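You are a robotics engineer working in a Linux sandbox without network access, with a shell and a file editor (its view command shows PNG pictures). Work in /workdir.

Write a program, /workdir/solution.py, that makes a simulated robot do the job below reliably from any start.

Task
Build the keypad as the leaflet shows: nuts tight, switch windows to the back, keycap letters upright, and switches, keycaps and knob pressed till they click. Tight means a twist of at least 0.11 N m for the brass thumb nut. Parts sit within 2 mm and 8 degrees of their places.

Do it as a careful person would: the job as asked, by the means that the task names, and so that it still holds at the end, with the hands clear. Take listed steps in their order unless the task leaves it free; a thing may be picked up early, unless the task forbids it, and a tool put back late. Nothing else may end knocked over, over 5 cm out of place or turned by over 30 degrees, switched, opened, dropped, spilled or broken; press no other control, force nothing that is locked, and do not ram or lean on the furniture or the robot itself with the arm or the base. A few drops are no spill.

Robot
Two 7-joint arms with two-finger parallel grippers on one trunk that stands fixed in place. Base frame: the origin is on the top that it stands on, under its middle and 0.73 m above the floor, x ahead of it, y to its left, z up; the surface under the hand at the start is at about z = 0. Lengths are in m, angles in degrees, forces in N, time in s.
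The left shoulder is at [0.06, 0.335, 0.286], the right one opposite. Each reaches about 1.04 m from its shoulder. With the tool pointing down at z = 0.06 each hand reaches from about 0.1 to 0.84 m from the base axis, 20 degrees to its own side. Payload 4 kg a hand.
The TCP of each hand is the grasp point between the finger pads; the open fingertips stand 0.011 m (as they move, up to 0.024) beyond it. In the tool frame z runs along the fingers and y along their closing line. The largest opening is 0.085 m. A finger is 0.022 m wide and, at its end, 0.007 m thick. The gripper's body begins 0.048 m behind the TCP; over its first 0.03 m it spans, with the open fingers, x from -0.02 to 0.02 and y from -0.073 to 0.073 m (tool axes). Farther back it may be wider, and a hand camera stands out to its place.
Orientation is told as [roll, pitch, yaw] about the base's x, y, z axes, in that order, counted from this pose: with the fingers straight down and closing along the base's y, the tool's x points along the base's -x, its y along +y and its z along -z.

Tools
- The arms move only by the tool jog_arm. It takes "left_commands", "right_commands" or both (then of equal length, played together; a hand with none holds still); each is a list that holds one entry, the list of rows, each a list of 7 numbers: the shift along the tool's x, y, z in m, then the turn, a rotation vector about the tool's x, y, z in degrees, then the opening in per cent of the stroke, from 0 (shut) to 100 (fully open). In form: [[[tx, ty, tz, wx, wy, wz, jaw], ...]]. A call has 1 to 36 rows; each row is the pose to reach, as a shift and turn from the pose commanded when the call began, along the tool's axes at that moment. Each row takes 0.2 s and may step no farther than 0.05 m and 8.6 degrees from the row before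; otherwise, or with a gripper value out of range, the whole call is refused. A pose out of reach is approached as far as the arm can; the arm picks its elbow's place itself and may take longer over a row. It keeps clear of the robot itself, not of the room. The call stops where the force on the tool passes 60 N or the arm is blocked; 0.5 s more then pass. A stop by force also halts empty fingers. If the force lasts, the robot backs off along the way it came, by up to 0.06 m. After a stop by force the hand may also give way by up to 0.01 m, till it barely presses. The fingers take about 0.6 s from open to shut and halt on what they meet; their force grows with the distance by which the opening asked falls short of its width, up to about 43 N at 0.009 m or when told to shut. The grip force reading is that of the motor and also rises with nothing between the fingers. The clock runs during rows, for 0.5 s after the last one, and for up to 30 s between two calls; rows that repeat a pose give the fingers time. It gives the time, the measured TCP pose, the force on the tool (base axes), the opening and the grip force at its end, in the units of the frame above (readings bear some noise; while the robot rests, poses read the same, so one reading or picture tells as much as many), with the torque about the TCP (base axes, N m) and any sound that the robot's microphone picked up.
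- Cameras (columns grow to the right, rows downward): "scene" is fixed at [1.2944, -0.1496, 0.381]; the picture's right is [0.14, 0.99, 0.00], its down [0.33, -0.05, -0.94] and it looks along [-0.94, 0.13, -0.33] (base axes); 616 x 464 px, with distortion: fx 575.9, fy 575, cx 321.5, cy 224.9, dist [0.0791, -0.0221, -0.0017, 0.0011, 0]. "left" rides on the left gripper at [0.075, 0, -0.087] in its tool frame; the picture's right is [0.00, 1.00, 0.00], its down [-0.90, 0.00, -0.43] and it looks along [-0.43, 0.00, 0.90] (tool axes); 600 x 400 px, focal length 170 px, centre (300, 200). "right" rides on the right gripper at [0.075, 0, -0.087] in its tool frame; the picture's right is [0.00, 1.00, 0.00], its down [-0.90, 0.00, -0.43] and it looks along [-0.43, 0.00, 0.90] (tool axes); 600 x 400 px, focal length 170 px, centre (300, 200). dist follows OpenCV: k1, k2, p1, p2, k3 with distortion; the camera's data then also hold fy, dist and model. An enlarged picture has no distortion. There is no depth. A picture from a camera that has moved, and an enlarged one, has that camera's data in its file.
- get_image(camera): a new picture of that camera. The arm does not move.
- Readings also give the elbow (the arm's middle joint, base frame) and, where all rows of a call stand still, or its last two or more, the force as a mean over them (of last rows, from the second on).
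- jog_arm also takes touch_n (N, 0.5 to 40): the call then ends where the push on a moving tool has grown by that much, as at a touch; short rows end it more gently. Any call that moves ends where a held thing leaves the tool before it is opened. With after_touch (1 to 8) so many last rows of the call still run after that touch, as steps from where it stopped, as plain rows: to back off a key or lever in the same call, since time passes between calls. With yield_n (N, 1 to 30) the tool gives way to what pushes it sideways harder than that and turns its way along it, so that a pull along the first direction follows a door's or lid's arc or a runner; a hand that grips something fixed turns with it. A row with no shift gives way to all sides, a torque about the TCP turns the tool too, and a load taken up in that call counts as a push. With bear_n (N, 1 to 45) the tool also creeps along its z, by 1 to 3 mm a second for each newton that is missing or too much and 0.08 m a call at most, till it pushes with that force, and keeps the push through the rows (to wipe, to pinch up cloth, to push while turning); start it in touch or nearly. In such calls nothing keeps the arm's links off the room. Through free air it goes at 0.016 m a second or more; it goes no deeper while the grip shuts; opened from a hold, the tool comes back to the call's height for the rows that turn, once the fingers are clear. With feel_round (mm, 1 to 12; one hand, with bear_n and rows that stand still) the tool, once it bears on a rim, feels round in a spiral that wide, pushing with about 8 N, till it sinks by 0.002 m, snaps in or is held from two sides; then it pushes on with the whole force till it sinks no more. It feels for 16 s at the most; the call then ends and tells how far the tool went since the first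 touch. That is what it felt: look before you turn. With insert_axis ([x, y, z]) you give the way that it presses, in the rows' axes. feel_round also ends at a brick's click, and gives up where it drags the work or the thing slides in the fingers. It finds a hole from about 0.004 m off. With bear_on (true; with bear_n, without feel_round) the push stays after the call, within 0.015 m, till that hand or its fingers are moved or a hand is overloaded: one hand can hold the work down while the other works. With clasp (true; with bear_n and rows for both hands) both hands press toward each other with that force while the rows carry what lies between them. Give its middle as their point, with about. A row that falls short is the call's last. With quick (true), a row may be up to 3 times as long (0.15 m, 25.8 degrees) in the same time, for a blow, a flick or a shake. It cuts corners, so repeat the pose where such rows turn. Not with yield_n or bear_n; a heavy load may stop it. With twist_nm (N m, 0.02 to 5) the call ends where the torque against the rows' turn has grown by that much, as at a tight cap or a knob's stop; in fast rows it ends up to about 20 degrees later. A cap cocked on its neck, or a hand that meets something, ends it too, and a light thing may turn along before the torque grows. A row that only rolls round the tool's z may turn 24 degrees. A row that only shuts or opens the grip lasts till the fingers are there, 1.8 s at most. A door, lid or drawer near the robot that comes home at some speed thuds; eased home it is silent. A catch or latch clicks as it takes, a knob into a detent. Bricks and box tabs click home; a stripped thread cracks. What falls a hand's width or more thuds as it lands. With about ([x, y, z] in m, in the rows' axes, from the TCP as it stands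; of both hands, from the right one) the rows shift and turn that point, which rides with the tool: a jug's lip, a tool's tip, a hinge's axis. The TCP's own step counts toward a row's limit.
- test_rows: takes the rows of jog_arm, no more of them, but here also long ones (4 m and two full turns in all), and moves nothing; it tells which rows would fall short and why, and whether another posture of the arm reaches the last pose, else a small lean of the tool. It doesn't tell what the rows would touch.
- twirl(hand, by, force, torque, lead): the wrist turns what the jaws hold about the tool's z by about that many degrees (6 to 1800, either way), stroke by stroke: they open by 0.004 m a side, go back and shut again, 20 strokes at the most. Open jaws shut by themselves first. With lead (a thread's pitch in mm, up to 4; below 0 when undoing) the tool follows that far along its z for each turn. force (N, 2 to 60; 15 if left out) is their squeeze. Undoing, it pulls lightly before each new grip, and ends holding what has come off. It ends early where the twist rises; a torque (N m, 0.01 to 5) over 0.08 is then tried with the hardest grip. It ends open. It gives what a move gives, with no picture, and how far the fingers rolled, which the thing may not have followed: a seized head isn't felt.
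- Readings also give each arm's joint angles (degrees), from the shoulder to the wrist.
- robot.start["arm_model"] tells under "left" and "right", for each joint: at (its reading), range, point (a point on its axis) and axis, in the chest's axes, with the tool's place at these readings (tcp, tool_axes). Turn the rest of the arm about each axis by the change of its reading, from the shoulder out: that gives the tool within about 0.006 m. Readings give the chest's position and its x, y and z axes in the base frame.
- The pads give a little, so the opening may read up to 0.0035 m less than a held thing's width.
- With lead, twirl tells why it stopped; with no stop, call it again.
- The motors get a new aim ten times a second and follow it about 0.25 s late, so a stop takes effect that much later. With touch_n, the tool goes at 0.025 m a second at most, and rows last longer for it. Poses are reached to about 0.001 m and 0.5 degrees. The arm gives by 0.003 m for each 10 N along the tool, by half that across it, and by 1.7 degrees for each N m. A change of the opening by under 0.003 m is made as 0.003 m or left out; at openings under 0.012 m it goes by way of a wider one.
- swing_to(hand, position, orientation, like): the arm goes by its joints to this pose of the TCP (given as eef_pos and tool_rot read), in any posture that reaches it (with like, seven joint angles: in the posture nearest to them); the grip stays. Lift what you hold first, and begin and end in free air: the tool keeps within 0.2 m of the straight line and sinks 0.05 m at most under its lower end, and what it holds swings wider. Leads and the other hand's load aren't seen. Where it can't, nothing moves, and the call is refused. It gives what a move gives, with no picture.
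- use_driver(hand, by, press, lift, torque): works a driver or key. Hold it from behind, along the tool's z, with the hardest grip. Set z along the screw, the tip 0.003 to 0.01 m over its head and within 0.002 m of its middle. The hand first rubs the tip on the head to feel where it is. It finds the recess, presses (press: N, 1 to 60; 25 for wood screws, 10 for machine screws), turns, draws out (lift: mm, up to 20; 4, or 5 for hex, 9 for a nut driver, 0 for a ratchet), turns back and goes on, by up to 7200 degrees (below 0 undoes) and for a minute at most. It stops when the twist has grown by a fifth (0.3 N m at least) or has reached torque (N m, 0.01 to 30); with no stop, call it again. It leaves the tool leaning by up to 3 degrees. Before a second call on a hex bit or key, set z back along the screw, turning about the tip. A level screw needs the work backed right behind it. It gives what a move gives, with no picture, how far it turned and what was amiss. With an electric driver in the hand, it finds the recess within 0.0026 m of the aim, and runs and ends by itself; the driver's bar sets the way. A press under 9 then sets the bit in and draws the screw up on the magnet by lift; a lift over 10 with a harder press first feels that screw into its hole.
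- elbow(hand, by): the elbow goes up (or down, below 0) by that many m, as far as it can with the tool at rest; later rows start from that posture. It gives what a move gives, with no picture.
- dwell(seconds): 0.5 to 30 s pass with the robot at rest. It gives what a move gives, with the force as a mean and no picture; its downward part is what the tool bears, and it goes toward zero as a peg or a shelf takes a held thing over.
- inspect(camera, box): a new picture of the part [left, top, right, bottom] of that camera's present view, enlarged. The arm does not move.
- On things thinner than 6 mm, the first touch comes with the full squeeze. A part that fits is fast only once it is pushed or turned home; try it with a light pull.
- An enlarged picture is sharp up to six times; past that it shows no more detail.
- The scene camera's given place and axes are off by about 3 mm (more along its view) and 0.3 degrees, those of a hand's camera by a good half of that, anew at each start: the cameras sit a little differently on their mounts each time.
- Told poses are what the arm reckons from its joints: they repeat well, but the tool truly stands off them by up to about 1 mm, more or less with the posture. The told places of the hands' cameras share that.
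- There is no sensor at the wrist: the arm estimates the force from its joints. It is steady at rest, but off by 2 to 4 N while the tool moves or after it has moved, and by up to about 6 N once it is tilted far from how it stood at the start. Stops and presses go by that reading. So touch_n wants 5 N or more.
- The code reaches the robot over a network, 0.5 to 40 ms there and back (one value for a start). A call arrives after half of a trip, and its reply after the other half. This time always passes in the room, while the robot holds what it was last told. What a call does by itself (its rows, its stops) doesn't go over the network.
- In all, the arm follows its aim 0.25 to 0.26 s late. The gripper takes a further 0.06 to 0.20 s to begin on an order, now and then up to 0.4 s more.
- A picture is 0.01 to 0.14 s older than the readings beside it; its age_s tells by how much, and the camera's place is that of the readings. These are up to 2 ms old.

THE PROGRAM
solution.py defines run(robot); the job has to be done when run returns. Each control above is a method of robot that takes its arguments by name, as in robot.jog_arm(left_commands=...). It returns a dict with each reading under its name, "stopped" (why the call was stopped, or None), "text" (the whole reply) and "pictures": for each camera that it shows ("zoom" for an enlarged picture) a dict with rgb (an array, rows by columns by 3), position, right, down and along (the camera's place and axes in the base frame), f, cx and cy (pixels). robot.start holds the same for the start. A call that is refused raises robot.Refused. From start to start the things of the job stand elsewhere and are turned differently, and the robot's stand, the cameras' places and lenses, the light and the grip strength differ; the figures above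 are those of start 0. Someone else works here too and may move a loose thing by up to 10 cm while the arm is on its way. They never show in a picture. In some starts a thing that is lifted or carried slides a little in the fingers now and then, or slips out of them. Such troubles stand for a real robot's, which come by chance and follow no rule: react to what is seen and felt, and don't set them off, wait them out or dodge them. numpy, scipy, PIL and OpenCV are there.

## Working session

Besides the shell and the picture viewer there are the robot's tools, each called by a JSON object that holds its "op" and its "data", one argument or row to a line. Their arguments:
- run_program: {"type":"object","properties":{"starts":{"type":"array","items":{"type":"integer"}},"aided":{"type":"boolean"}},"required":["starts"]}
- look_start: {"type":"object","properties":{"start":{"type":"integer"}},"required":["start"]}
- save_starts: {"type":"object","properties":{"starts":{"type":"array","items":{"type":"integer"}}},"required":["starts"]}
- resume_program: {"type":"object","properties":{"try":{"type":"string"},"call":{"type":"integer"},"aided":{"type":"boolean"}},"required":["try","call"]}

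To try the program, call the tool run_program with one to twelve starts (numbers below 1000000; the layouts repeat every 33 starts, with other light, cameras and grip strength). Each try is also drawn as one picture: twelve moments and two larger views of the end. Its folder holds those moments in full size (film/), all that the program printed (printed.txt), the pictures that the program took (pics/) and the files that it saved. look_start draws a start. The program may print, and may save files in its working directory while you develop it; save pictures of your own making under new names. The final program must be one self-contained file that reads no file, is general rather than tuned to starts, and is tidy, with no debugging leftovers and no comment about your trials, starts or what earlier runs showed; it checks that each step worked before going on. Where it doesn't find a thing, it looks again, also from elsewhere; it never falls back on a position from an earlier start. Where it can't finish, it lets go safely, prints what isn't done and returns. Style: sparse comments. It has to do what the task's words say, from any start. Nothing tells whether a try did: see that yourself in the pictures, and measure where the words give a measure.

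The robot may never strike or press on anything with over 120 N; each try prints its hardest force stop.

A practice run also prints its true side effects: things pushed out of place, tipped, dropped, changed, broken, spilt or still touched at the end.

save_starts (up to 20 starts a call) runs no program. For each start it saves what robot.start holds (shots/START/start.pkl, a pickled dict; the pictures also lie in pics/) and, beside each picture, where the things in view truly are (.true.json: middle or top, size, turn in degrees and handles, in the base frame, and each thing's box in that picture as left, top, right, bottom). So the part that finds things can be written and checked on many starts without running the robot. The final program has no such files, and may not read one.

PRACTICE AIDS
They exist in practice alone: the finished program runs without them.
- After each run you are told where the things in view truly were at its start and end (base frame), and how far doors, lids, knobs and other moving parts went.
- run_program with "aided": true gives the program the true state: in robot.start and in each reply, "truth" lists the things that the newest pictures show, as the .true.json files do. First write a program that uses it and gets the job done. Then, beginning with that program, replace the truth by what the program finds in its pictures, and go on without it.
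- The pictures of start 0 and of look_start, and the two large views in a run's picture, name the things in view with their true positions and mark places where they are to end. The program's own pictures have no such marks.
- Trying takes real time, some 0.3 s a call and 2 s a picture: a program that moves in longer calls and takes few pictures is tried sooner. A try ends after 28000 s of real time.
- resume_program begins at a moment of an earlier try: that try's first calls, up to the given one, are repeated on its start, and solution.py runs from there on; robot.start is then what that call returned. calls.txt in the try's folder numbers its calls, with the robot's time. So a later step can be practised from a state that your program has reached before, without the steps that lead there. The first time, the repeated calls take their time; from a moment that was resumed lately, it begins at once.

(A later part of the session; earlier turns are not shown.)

View /tmp/m.png

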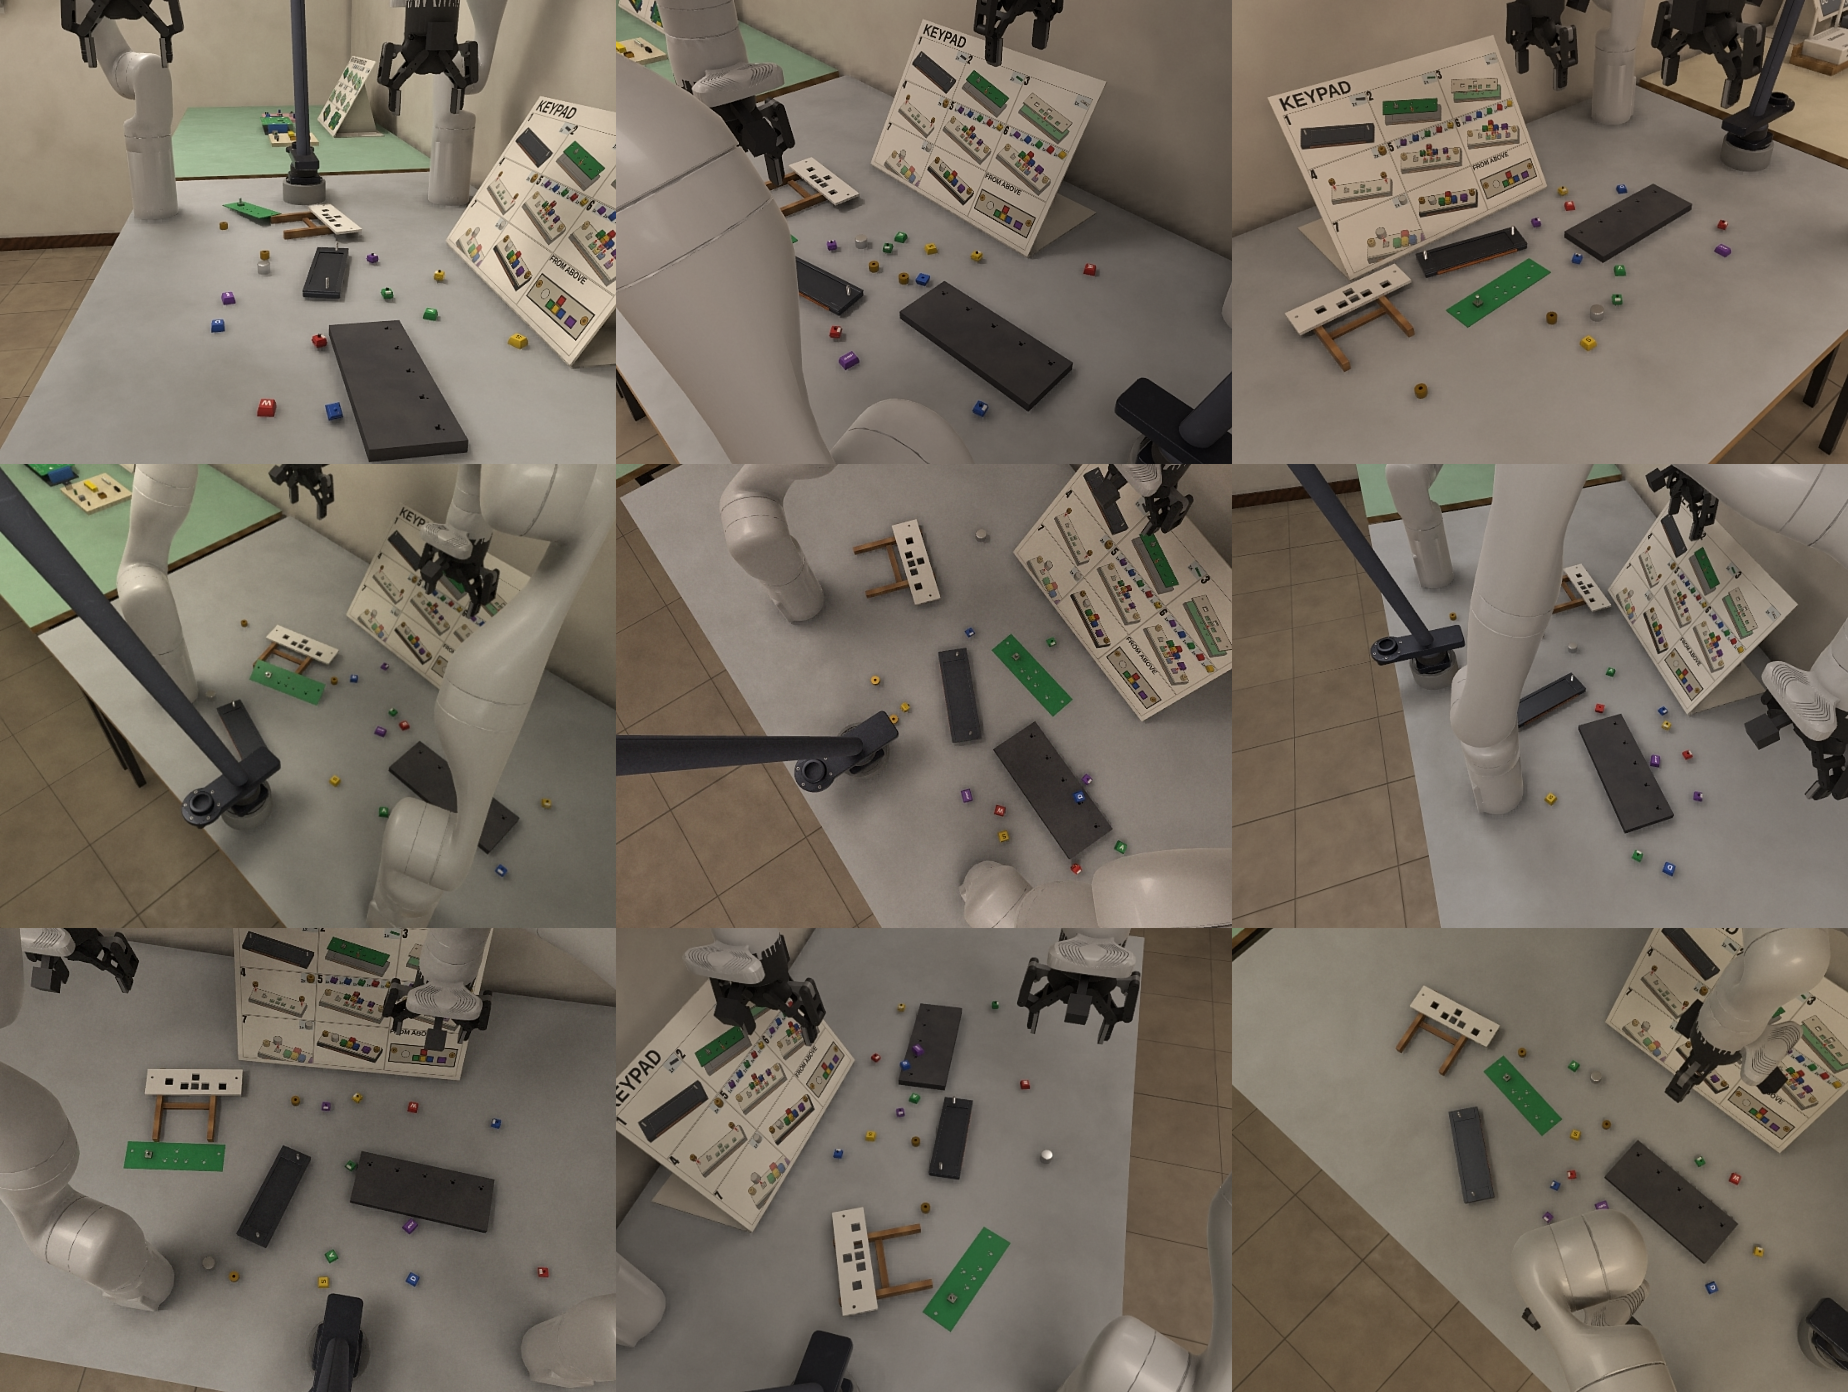

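```bash
cd /workdir && mkdir -p dev && cat > dev/lay.py <<'E'
import pickle,json,cv2,numpy as np
def things(i):
    th={}
    for c in ['scene','left','right']:
        for t in json.load(open(f'/workdir/shots/{i}/pics/000_{c}.true.json'))['things']:
            th[(t['name'],tuple(t['centre']))]=t
    return list(th.values())
if __name__=='__main__':
  ims=[]
  for i in range(33):
    T=things(i); s=pickle.load(open(f'shots/{i}/start.pkl','rb'))
    print(i,len(T),'|',[(t['name'].replace('keypad ','').replace('key ',''),t['tilt'],t['centre']) for t in T if t['tilt']>1 or (t['foot_top_z'][0]>0.002 and 'plate' not in t['name']) or ('plate' in t['name'] and t['foot_top_z'][0]<0.015)], set(t['name'] for t in T)-set(t['name'] for t in things(0)))
    im=np.full((500,600,3),255,np.uint8);S=450
    P=lambda x,y:(int(300-y*S),int(450-x*S))
    for p in [(0,0),(.06,.33),(.06,-.33)]: cv2.circle(im,P(*p),int(.047*S),(150,150,150),-1)
    for h in ['left','right']: cv2.drawMarker(im,P(*s[h+'_eef_pos'][:2]),(0,0,0))
    col={'yellow':(0,200,220),'red':(0,0,255),'green':(0,180,0),'blue':(255,0,0),'purple':(200,0,160),'brass':(0,110,160),'volume':(128,128,128)}
    for t in T:
        c=col.get(t['name'].split()[0],(0,0,0))
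        if 'circuit' in t['name']: c=(0,140,0)
        if 'plate' in t['name']: c=(200,150,150)
        a=np.radians(t['yaw']);R=np.array([[np.cos(a),-np.sin(a)],[np.sin(a),np.cos(a)]])
        q=[P(*(np.array(t['centre'][:2])+R@(np.array(t['size'][:2])/2*k))) for k in [(1,1),(1,-1),(-1,-1),(-1,1)]]
        if 'keycap' in t['name']: cv2.fillPoly(im,[np.array(q)],c)
        else: cv2.polylines(im,[np.array(q)],True,c,1)
        if t['size'][0]>.1: cv2.line(im,P(*t['centre'][:2]),P(*(np.array(t['centre'][:2])+R@[0,.04])),c,1)
        if t['tilt']>1: cv2.putText(im,str(t['tilt']),q[0],0,.4,(0,0,0))
    cv2.putText(im,str(i),(10,30),0,1,(0,0,0),2);cv2.rectangle(im,(0,0),(599,499),(0,0,0))
    ims.append(im)
  ims+= [ims[0]*0]*3
  for k in range(4): cv2.imwrite(f'/tmp/l{k}.png',np.vstack([np.hstack(ims[k*9+j*3:k*9+j*3+3]) for j in range(3)]))
E
python3 dev/lay.py
```

```text
0 16 | [('circuit board', 5, [0.089, -0.128, 0.018]), ('blue switch', 143, [0.801, -0.065, 0.008])] set()
1 16 | [('blue keycap', 180, [0.445, -0.027, 0.005])] set()
2 16 | [] set()
3 16 | [('circuit board', 32, [0.252, 0.178, 0.022])] set()
4 16 | [('yellow switch', 105, [0.113, 0.028, 0.007]), ('red switch', 105, [0.208, -0.388, 0.007]), ('blue keycap', 0, [0.286, -0.289, 0.019])] set()
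5 16 | [('red keycap', 180, [0.312, -0.212, 0.005])] {'keypad leaflet', 'board rest'}
6 16 | [] set()
7 16 | [('blue keycap', 0, [0.639, 0.072, 0.019]), ('purple keycap', 0, [0.687, 0.058, 0.019])] set()
8 16 | [] set()
9 16 | [('purple keycap', 180, [0.223, -0.114, 0.005])] set()
10 16 | [] {'keypad leaflet'}
11 16 | [] set()
12 16 | [('circuit board', 13, [0.244, 0.35, 0.019]), ('yellow keycap', 0, [0.322, -0.271, 0.019])] set()
13 16 | [('blue switch', 103, [0.219, -0.071, 0.008]), ('red keycap', 0, [0.319, -0.259, 0.019])] {'keypad leaflet'}
14 16 | [('red keycap', 0, [0.793, 0.026, 0.019])] set()
15 16 | [('blue keycap', 0, [0.189, -0.359, 0.019])] {'keypad leaflet'}
16 16 | [('circuit board', 5, [0.923, 0.074, 0.018])] set()
17 16 | [('green switch', 105, [0.248, -0.082, 0.007]), ('purple keycap', 0, [0.343, -0.142, 0.019])] set()
18 16 | [('purple keycap', 0, [0.661, -0.057, 0.019])] set()
19 16 | [('green keycap', 0, [0.187, 0.045, 0.019])] set()
20 16 | [('purple switch', 103, [0.417, -0.079, 0.008])] set()
21 16 | [('circuit board', 29, [0.183, 0.178, 0.024]), ('blue keycap', 0, [0.229, -0.28, 0.019]), ('purple keycap', 0, [0.263, -0.367, 0.019])] set()
22 16 | [('blue keycap', 0, [0.285, 0.004, 0.019])] set()
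23 16 | [('purple keycap', 0, [0.63, -0.02, 0.019])] set()
24 16 | [] set()
25 16 | [('blue keycap', 0, [0.296, 0.131, 0.019])] set()
26 16 | [('blue switch', 142, [0.268, -0.115, 0.008]), ('purple keycap', 0, [0.283, -0.217, 0.019])] set()
27 16 | [('circuit board', 13, [0.164, -0.046, 0.023])] set()
28 16 | [('circuit board', 6, [0.276, 0.345, 0.019]), ('red switch', 30, [0.202, -0.05, 0.008]), ('blue keycap', 0, [0.295, -0.248, 0.019]), ('purple keycap', 39, [0.241, -0.187, 0.011])] set()
29 16 | [('circuit board', 7, [0.761, 0.248, 0.02]), ('green switch', 103, [0.58, 0.181, 0.008]), ('blue switch', 142, [0.501, 0.061, 0.008]), ('purple keycap', 0, [0.381, -0.03, 0.019])] {'keypad leaflet'}
30 16 | [('yellow keycap', 0, [0.218, -0.019, 0.019]), ('green keycap', 0, [0.196, 0.013, 0.019])] {'keypad leaflet'}
31 16 | [] set()
32 16 | [] {'keypad leaflet', 'board rest'}
```

View /tmp/l0.png

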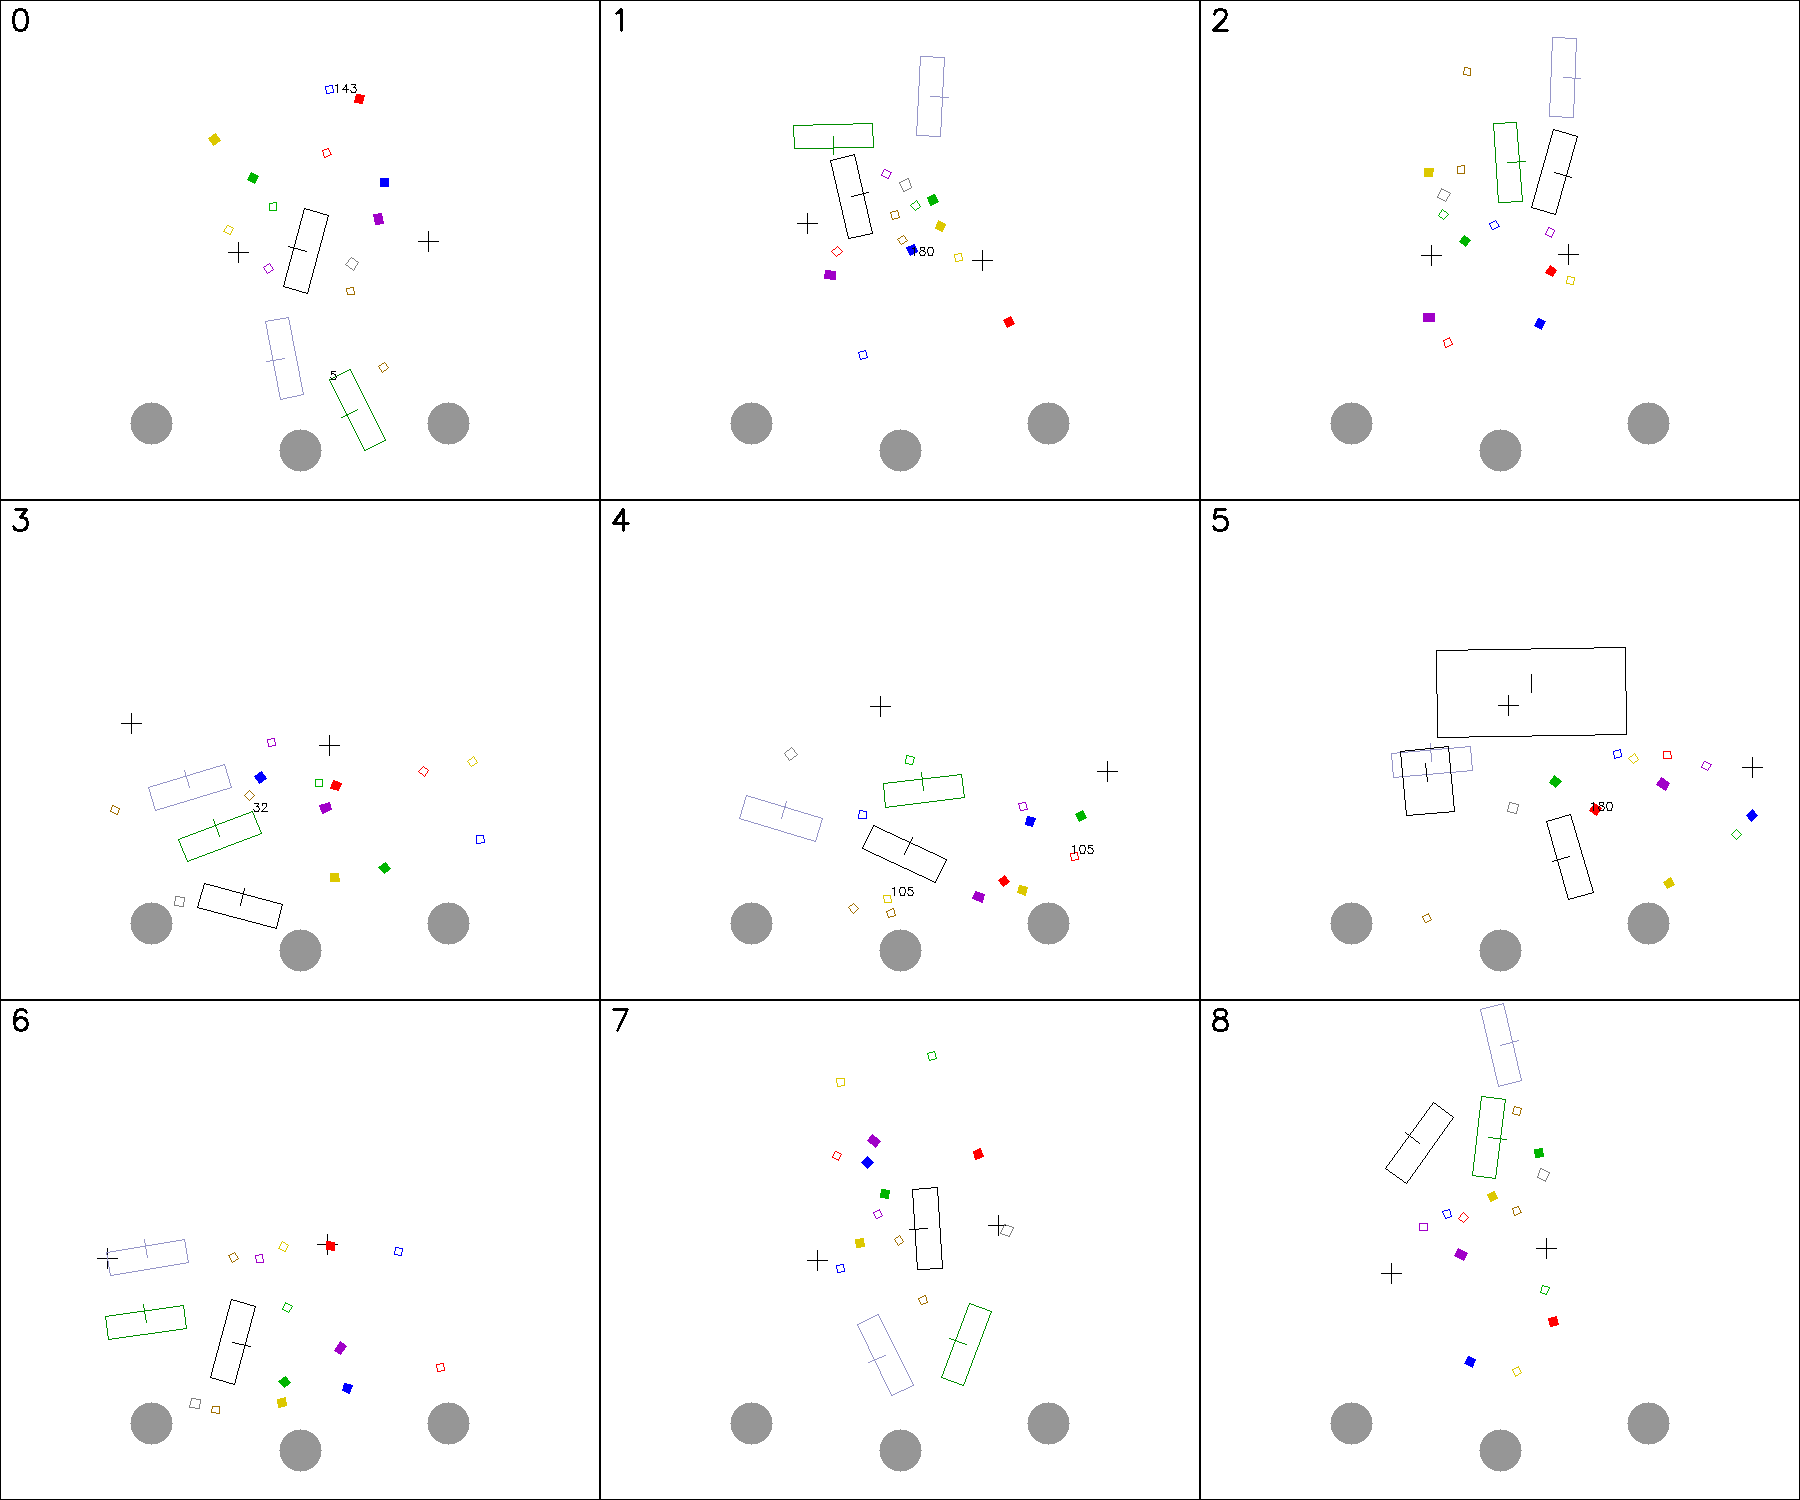

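View /tmp/l1.png

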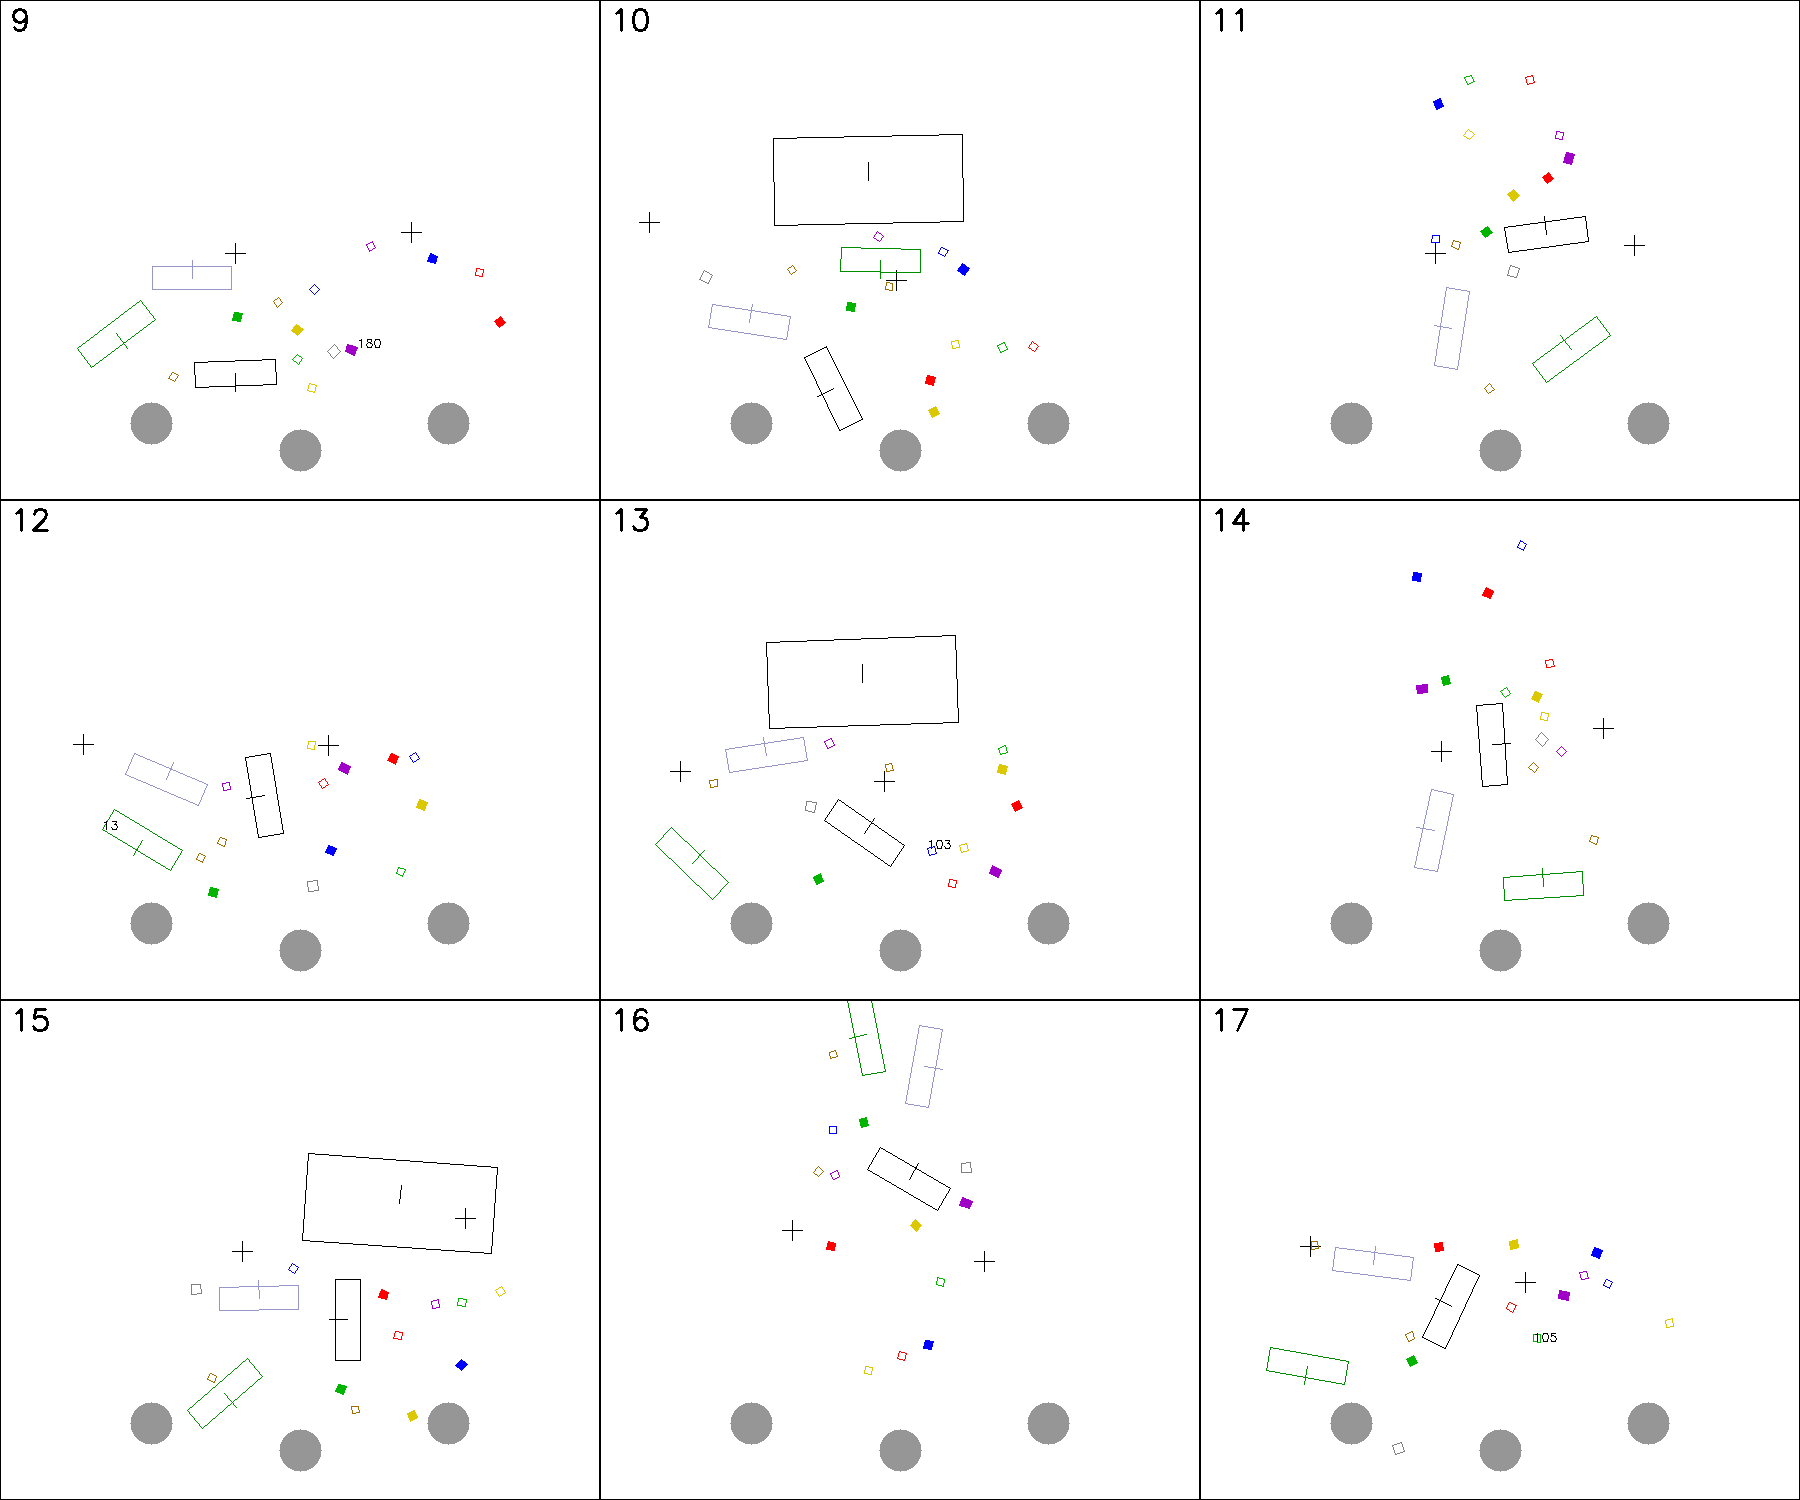

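View /tmp/l2.png

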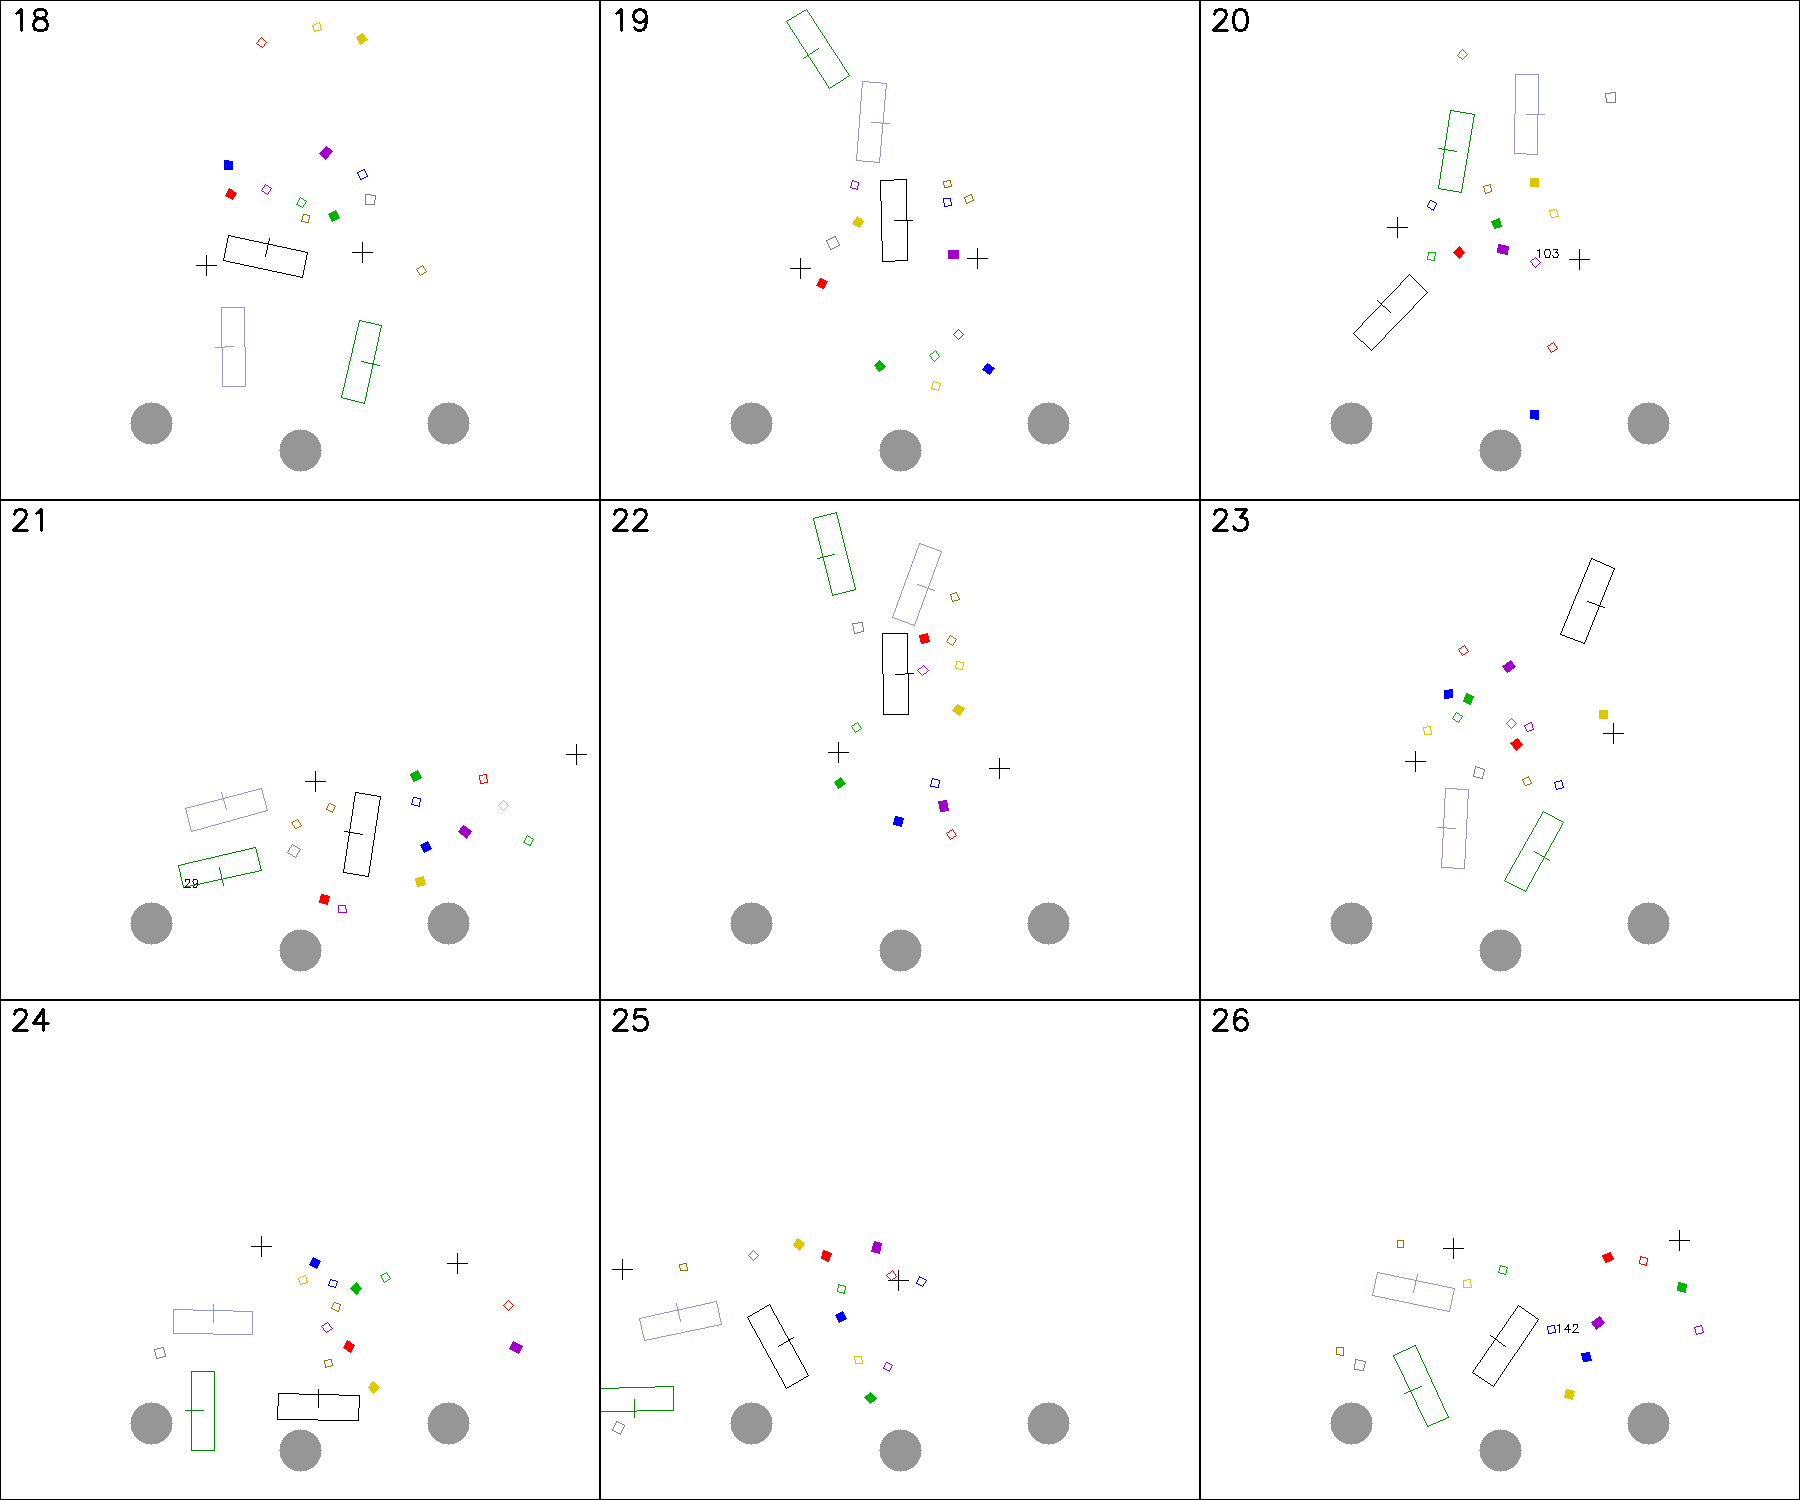

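```bash
cd /workdir && python3 -c "
import cv2
im=cv2.imread('/tmp/l3.png')[:1000];cv2.imwrite('/tmp/l3.png',im)"
cat > solution.py <<'E'
import pickle
def run(robot):
    print([a for a in dir(robot) if not a.startswith('_')])
    r=robot.inspect(camera='scene',box=[30,30,320,280])
    print(r['text'], {k:(v if k!='rgb' else v.shape) for k,v in r['pictures']['zoom'].items()}, r.keys())
    for b in ([30,70,150,170],[130,50,290,140],[60,140,170,280],[140,100,310,180],[170,140,320,230],[40,250,200,380],[180,215,330,335],[325,175,465,265]):
        r=robot.inspect(camera='scene',box=b)
        print({k:(v if k!='rgb' else v.shape) for k,v in r['pictures']['zoom'].items()})
    print(r.get('truth'))
E
```

```text
(no output)
```

View /tmp/l3.png

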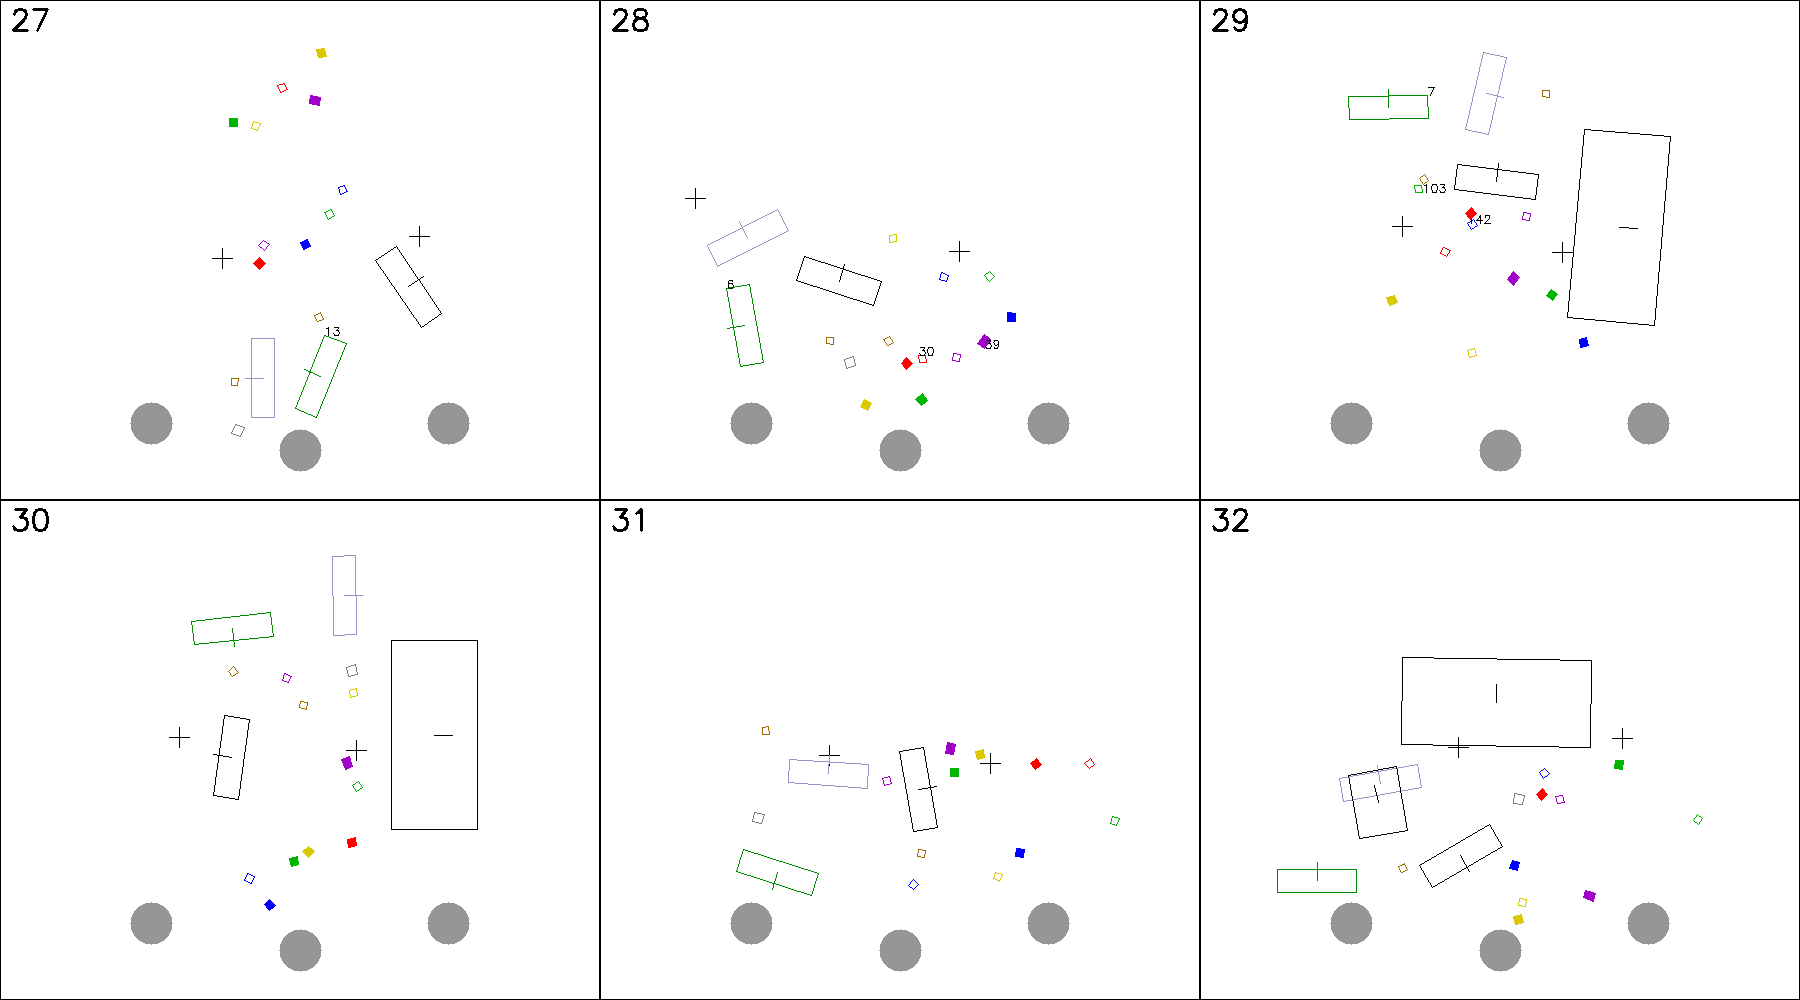

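{"op": "run_program", "data": {
  "starts": [2],
  "aided": true
}}

```text
start 2: the program ran to its end; ended at 0 s after 9 calls; force stops 0; side effects: none; picture: runs/003_start2/film.png
truly, at the start (base frame, m): keypad base middle [0.617, -0.121, 0.016], turned 164.0 degrees; keypad circuit board middle [0.639, -0.017, 0.01], turned -176.0 degrees; switch plate middle [0.828, -0.14, 0.019], turned 178.0 degrees; brass thumb nut middle [0.841, 0.073, 0.006], turned -5.0 degrees; brass thumb nut middle [0.623, 0.087, 0.006], turned 3.0 degrees; yellow key switch middle [0.376, -0.156, 0.009], turned -8.0 degrees; red key switch middle [0.239, 0.116, 0.009], turned 20.0 degrees; green key switch middle [0.523, 0.126, 0.009], turned -41.0 degrees; blue key switch middle [0.5, 0.013, 0.009], turned 118.0 degrees; purple key switch middle [0.483, -0.111, 0.009], turned 65.0 degrees; yellow keycap middle [0.617, 0.158, 0.005], turned -2.0 degrees; red keycap middle [0.397, -0.114, 0.005], turned 58.0 degrees; green keycap middle [0.465, 0.078, 0.005], turned 141.0 degrees; blue keycap middle [0.281, -0.089, 0.005], turned -118.0 degrees; purple keycap middle [0.295, 0.158, 0.005], turned 91.0 degrees; volume knob middle [0.566, 0.125, 0.008], turned 64.0 degrees
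truly, at the end (base frame, m): keypad base middle [0.617, -0.121, 0.016], turned 164.0 degrees; keypad circuit board middle [0.639, -0.017, 0.01], turned -176.0 degrees; switch plate middle [0.828, -0.14, 0.019], turned 178.0 degrees; brass thumb nut middle [0.841, 0.073, 0.006], turned -5.0 degrees; brass thumb nut middle [0.623, 0.087, 0.006], turned 3.0 degrees; yellow key switch middle [0.376, -0.156, 0.009], turned -8.0 degrees; red key switch middle [0.239, 0.116, 0.009], turned 20.0 degrees; green key switch middle [0.523, 0.126, 0.009], turned -41.0 degrees; blue key switch middle [0.5, 0.013, 0.009], turned 118.0 degrees; purple key switch middle [0.483, -0.111, 0.009], turned 65.0 degrees; yellow keycap middle [0.617, 0.158, 0.005], turned -2.0 degrees; red keycap middle [0.397, -0.114, 0.005], turned 58.0 degrees; green keycap middle [0.465, 0.078, 0.005], turned 141.0 degrees; blue keycap middle [0.281, -0.089, 0.005], turned -118.0 degrees; purple keycap middle [0.295, 0.158, 0.005], turned 91.0 degrees; volume knob middle [0.566, 0.125, 0.008], turned 64.0 degrees
7445,  0.6676,  0.    ]), 'down': array([ 0.3911,  0.4362, -0.8104]), 'along': array([-0.541 , -0.6034, -0.5859]), 'f': 2778.0, 'cx': -15.5, 'cy': 252.5, 'age_s': 0.029, 'rgb': (462, 616, 3)}
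[{'name': 'keypad base', 'centre': [0.617, -0.121, 0.016], 'size': [0.18, 0.056, 0.031], 'yaw': 164.0, 'tilt': 0, 'foot_top_z': [0.0, 0.031]}, {'name': 'keypad circuit board', 'centre': [0.639, -0.017, 0.01], 'size': [0.176, 0.052, 0.02], 'yaw': -176.0, 'tilt': 0, 'foot_top_z': [0.0, 0.02]}, {'name': 'switch plate', 'centre': [0.828, -0.14, 0.019], 'size': [0.176, 0.052, 0.005], 'yaw': 178.0, 'tilt': 0, 'foot_top_z': [0.016, 0.021]}, {'name': 'brass thumb nut', 'centre': [0.841, 0.073, 0.006], 'size': [0.016, 0.015, 0.012], 'yaw': -5.0, 'tilt': 0, 'foot_top_z': [0.0, 0.012]}, {'name': 'brass thumb nut', 'centre': [0.623, 0.087, 0.006], 'size': [0.016, 0.015, 0.012], 'yaw': 3.0, 'tilt': 0, 'foot_top_z': [0.0, 0.012]}, {'name': 'yellow key switch', 'centre': [0.376, -0.156, 0.009], 'size': [0.016, 0.016, 0.018], 'yaw': -8.0, 'tilt': 0, 'foot_top_z': [0.0, 0.018]}, {'name': 'red key switch', 'centre': [0.239, 0.116, 0.009], 'size': [0.016, 0.016, 0.018], 'yaw': 20.0, 'tilt': 0, 'foot_top_z': [0.0, 0.018]}, {'name': 'green key switch', 'centre': [0.523, 0.126, 0.009], 'size': [0.016, 0.016, 0.018], 'yaw': -41.0, 'tilt': 0, 'foot_top_z': [0.0, 0.018]}, {'name': 'blue key switch', 'centre': [0.5, 0.013, 0.009], 'size': [0.016, 0.016, 0.018], 'yaw': 118.0, 'tilt': 0, 'foot_top_z': [0.0, 0.018]}, {'name': 'purple key switch', 'centre': [0.483, -0.111, 0.009], 'size': [0.016, 0.016, 0.018], 'yaw': 65.0, 'tilt': 0, 'foot_top_z': [0.0, 0.018]}, {'name': 'yellow keycap', 'centre': [0.617, 0.158, 0.005], 'size': [0.018, 0.018, 0.01], 'yaw': -2.0, 'tilt': 0, 'foot_top_z': [0.0, 0.011]}, {'name': 'red keycap', 'centre': [0.397, -0.114, 0.005], 'size': [0.018, 0.018, 0.01], 'yaw': 58.0, 'tilt': 0, 'foot_top_z': [0.0, 0.011]}, {'name': 'green keycap', 'centre': [0.465, 0.078, 0.005], 'size':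 [0.018, 0.018, 0.01], 'yaw': 141.0, 'tilt': 0, 'foot_top_z': [0.0, 0.011]}, {'name': 'blue keycap', 'centre': [0.281, -0.089, 0.005], 'size': [0.018, 0.018, 0.01], 'yaw': -118.0, 'tilt': 0, 'foot_top_z': [0.0, 0.011]}, {'name': 'purple keycap', 'centre': [0.295, 0.158, 0.005], 'size': [0.023, 0.018, 0.01], 'yaw': 91.0, 'tilt': 0, 'foot_top_z': [0.0, 0.011]}, {'name': 'volume knob', 'centre': [0.566, 0.125, 0.008], 'size': [0.021, 0.021, 0.016], 'yaw': 64.0, 'tilt': 0, 'foot_top_z': [0.0, 0.016]}]
```

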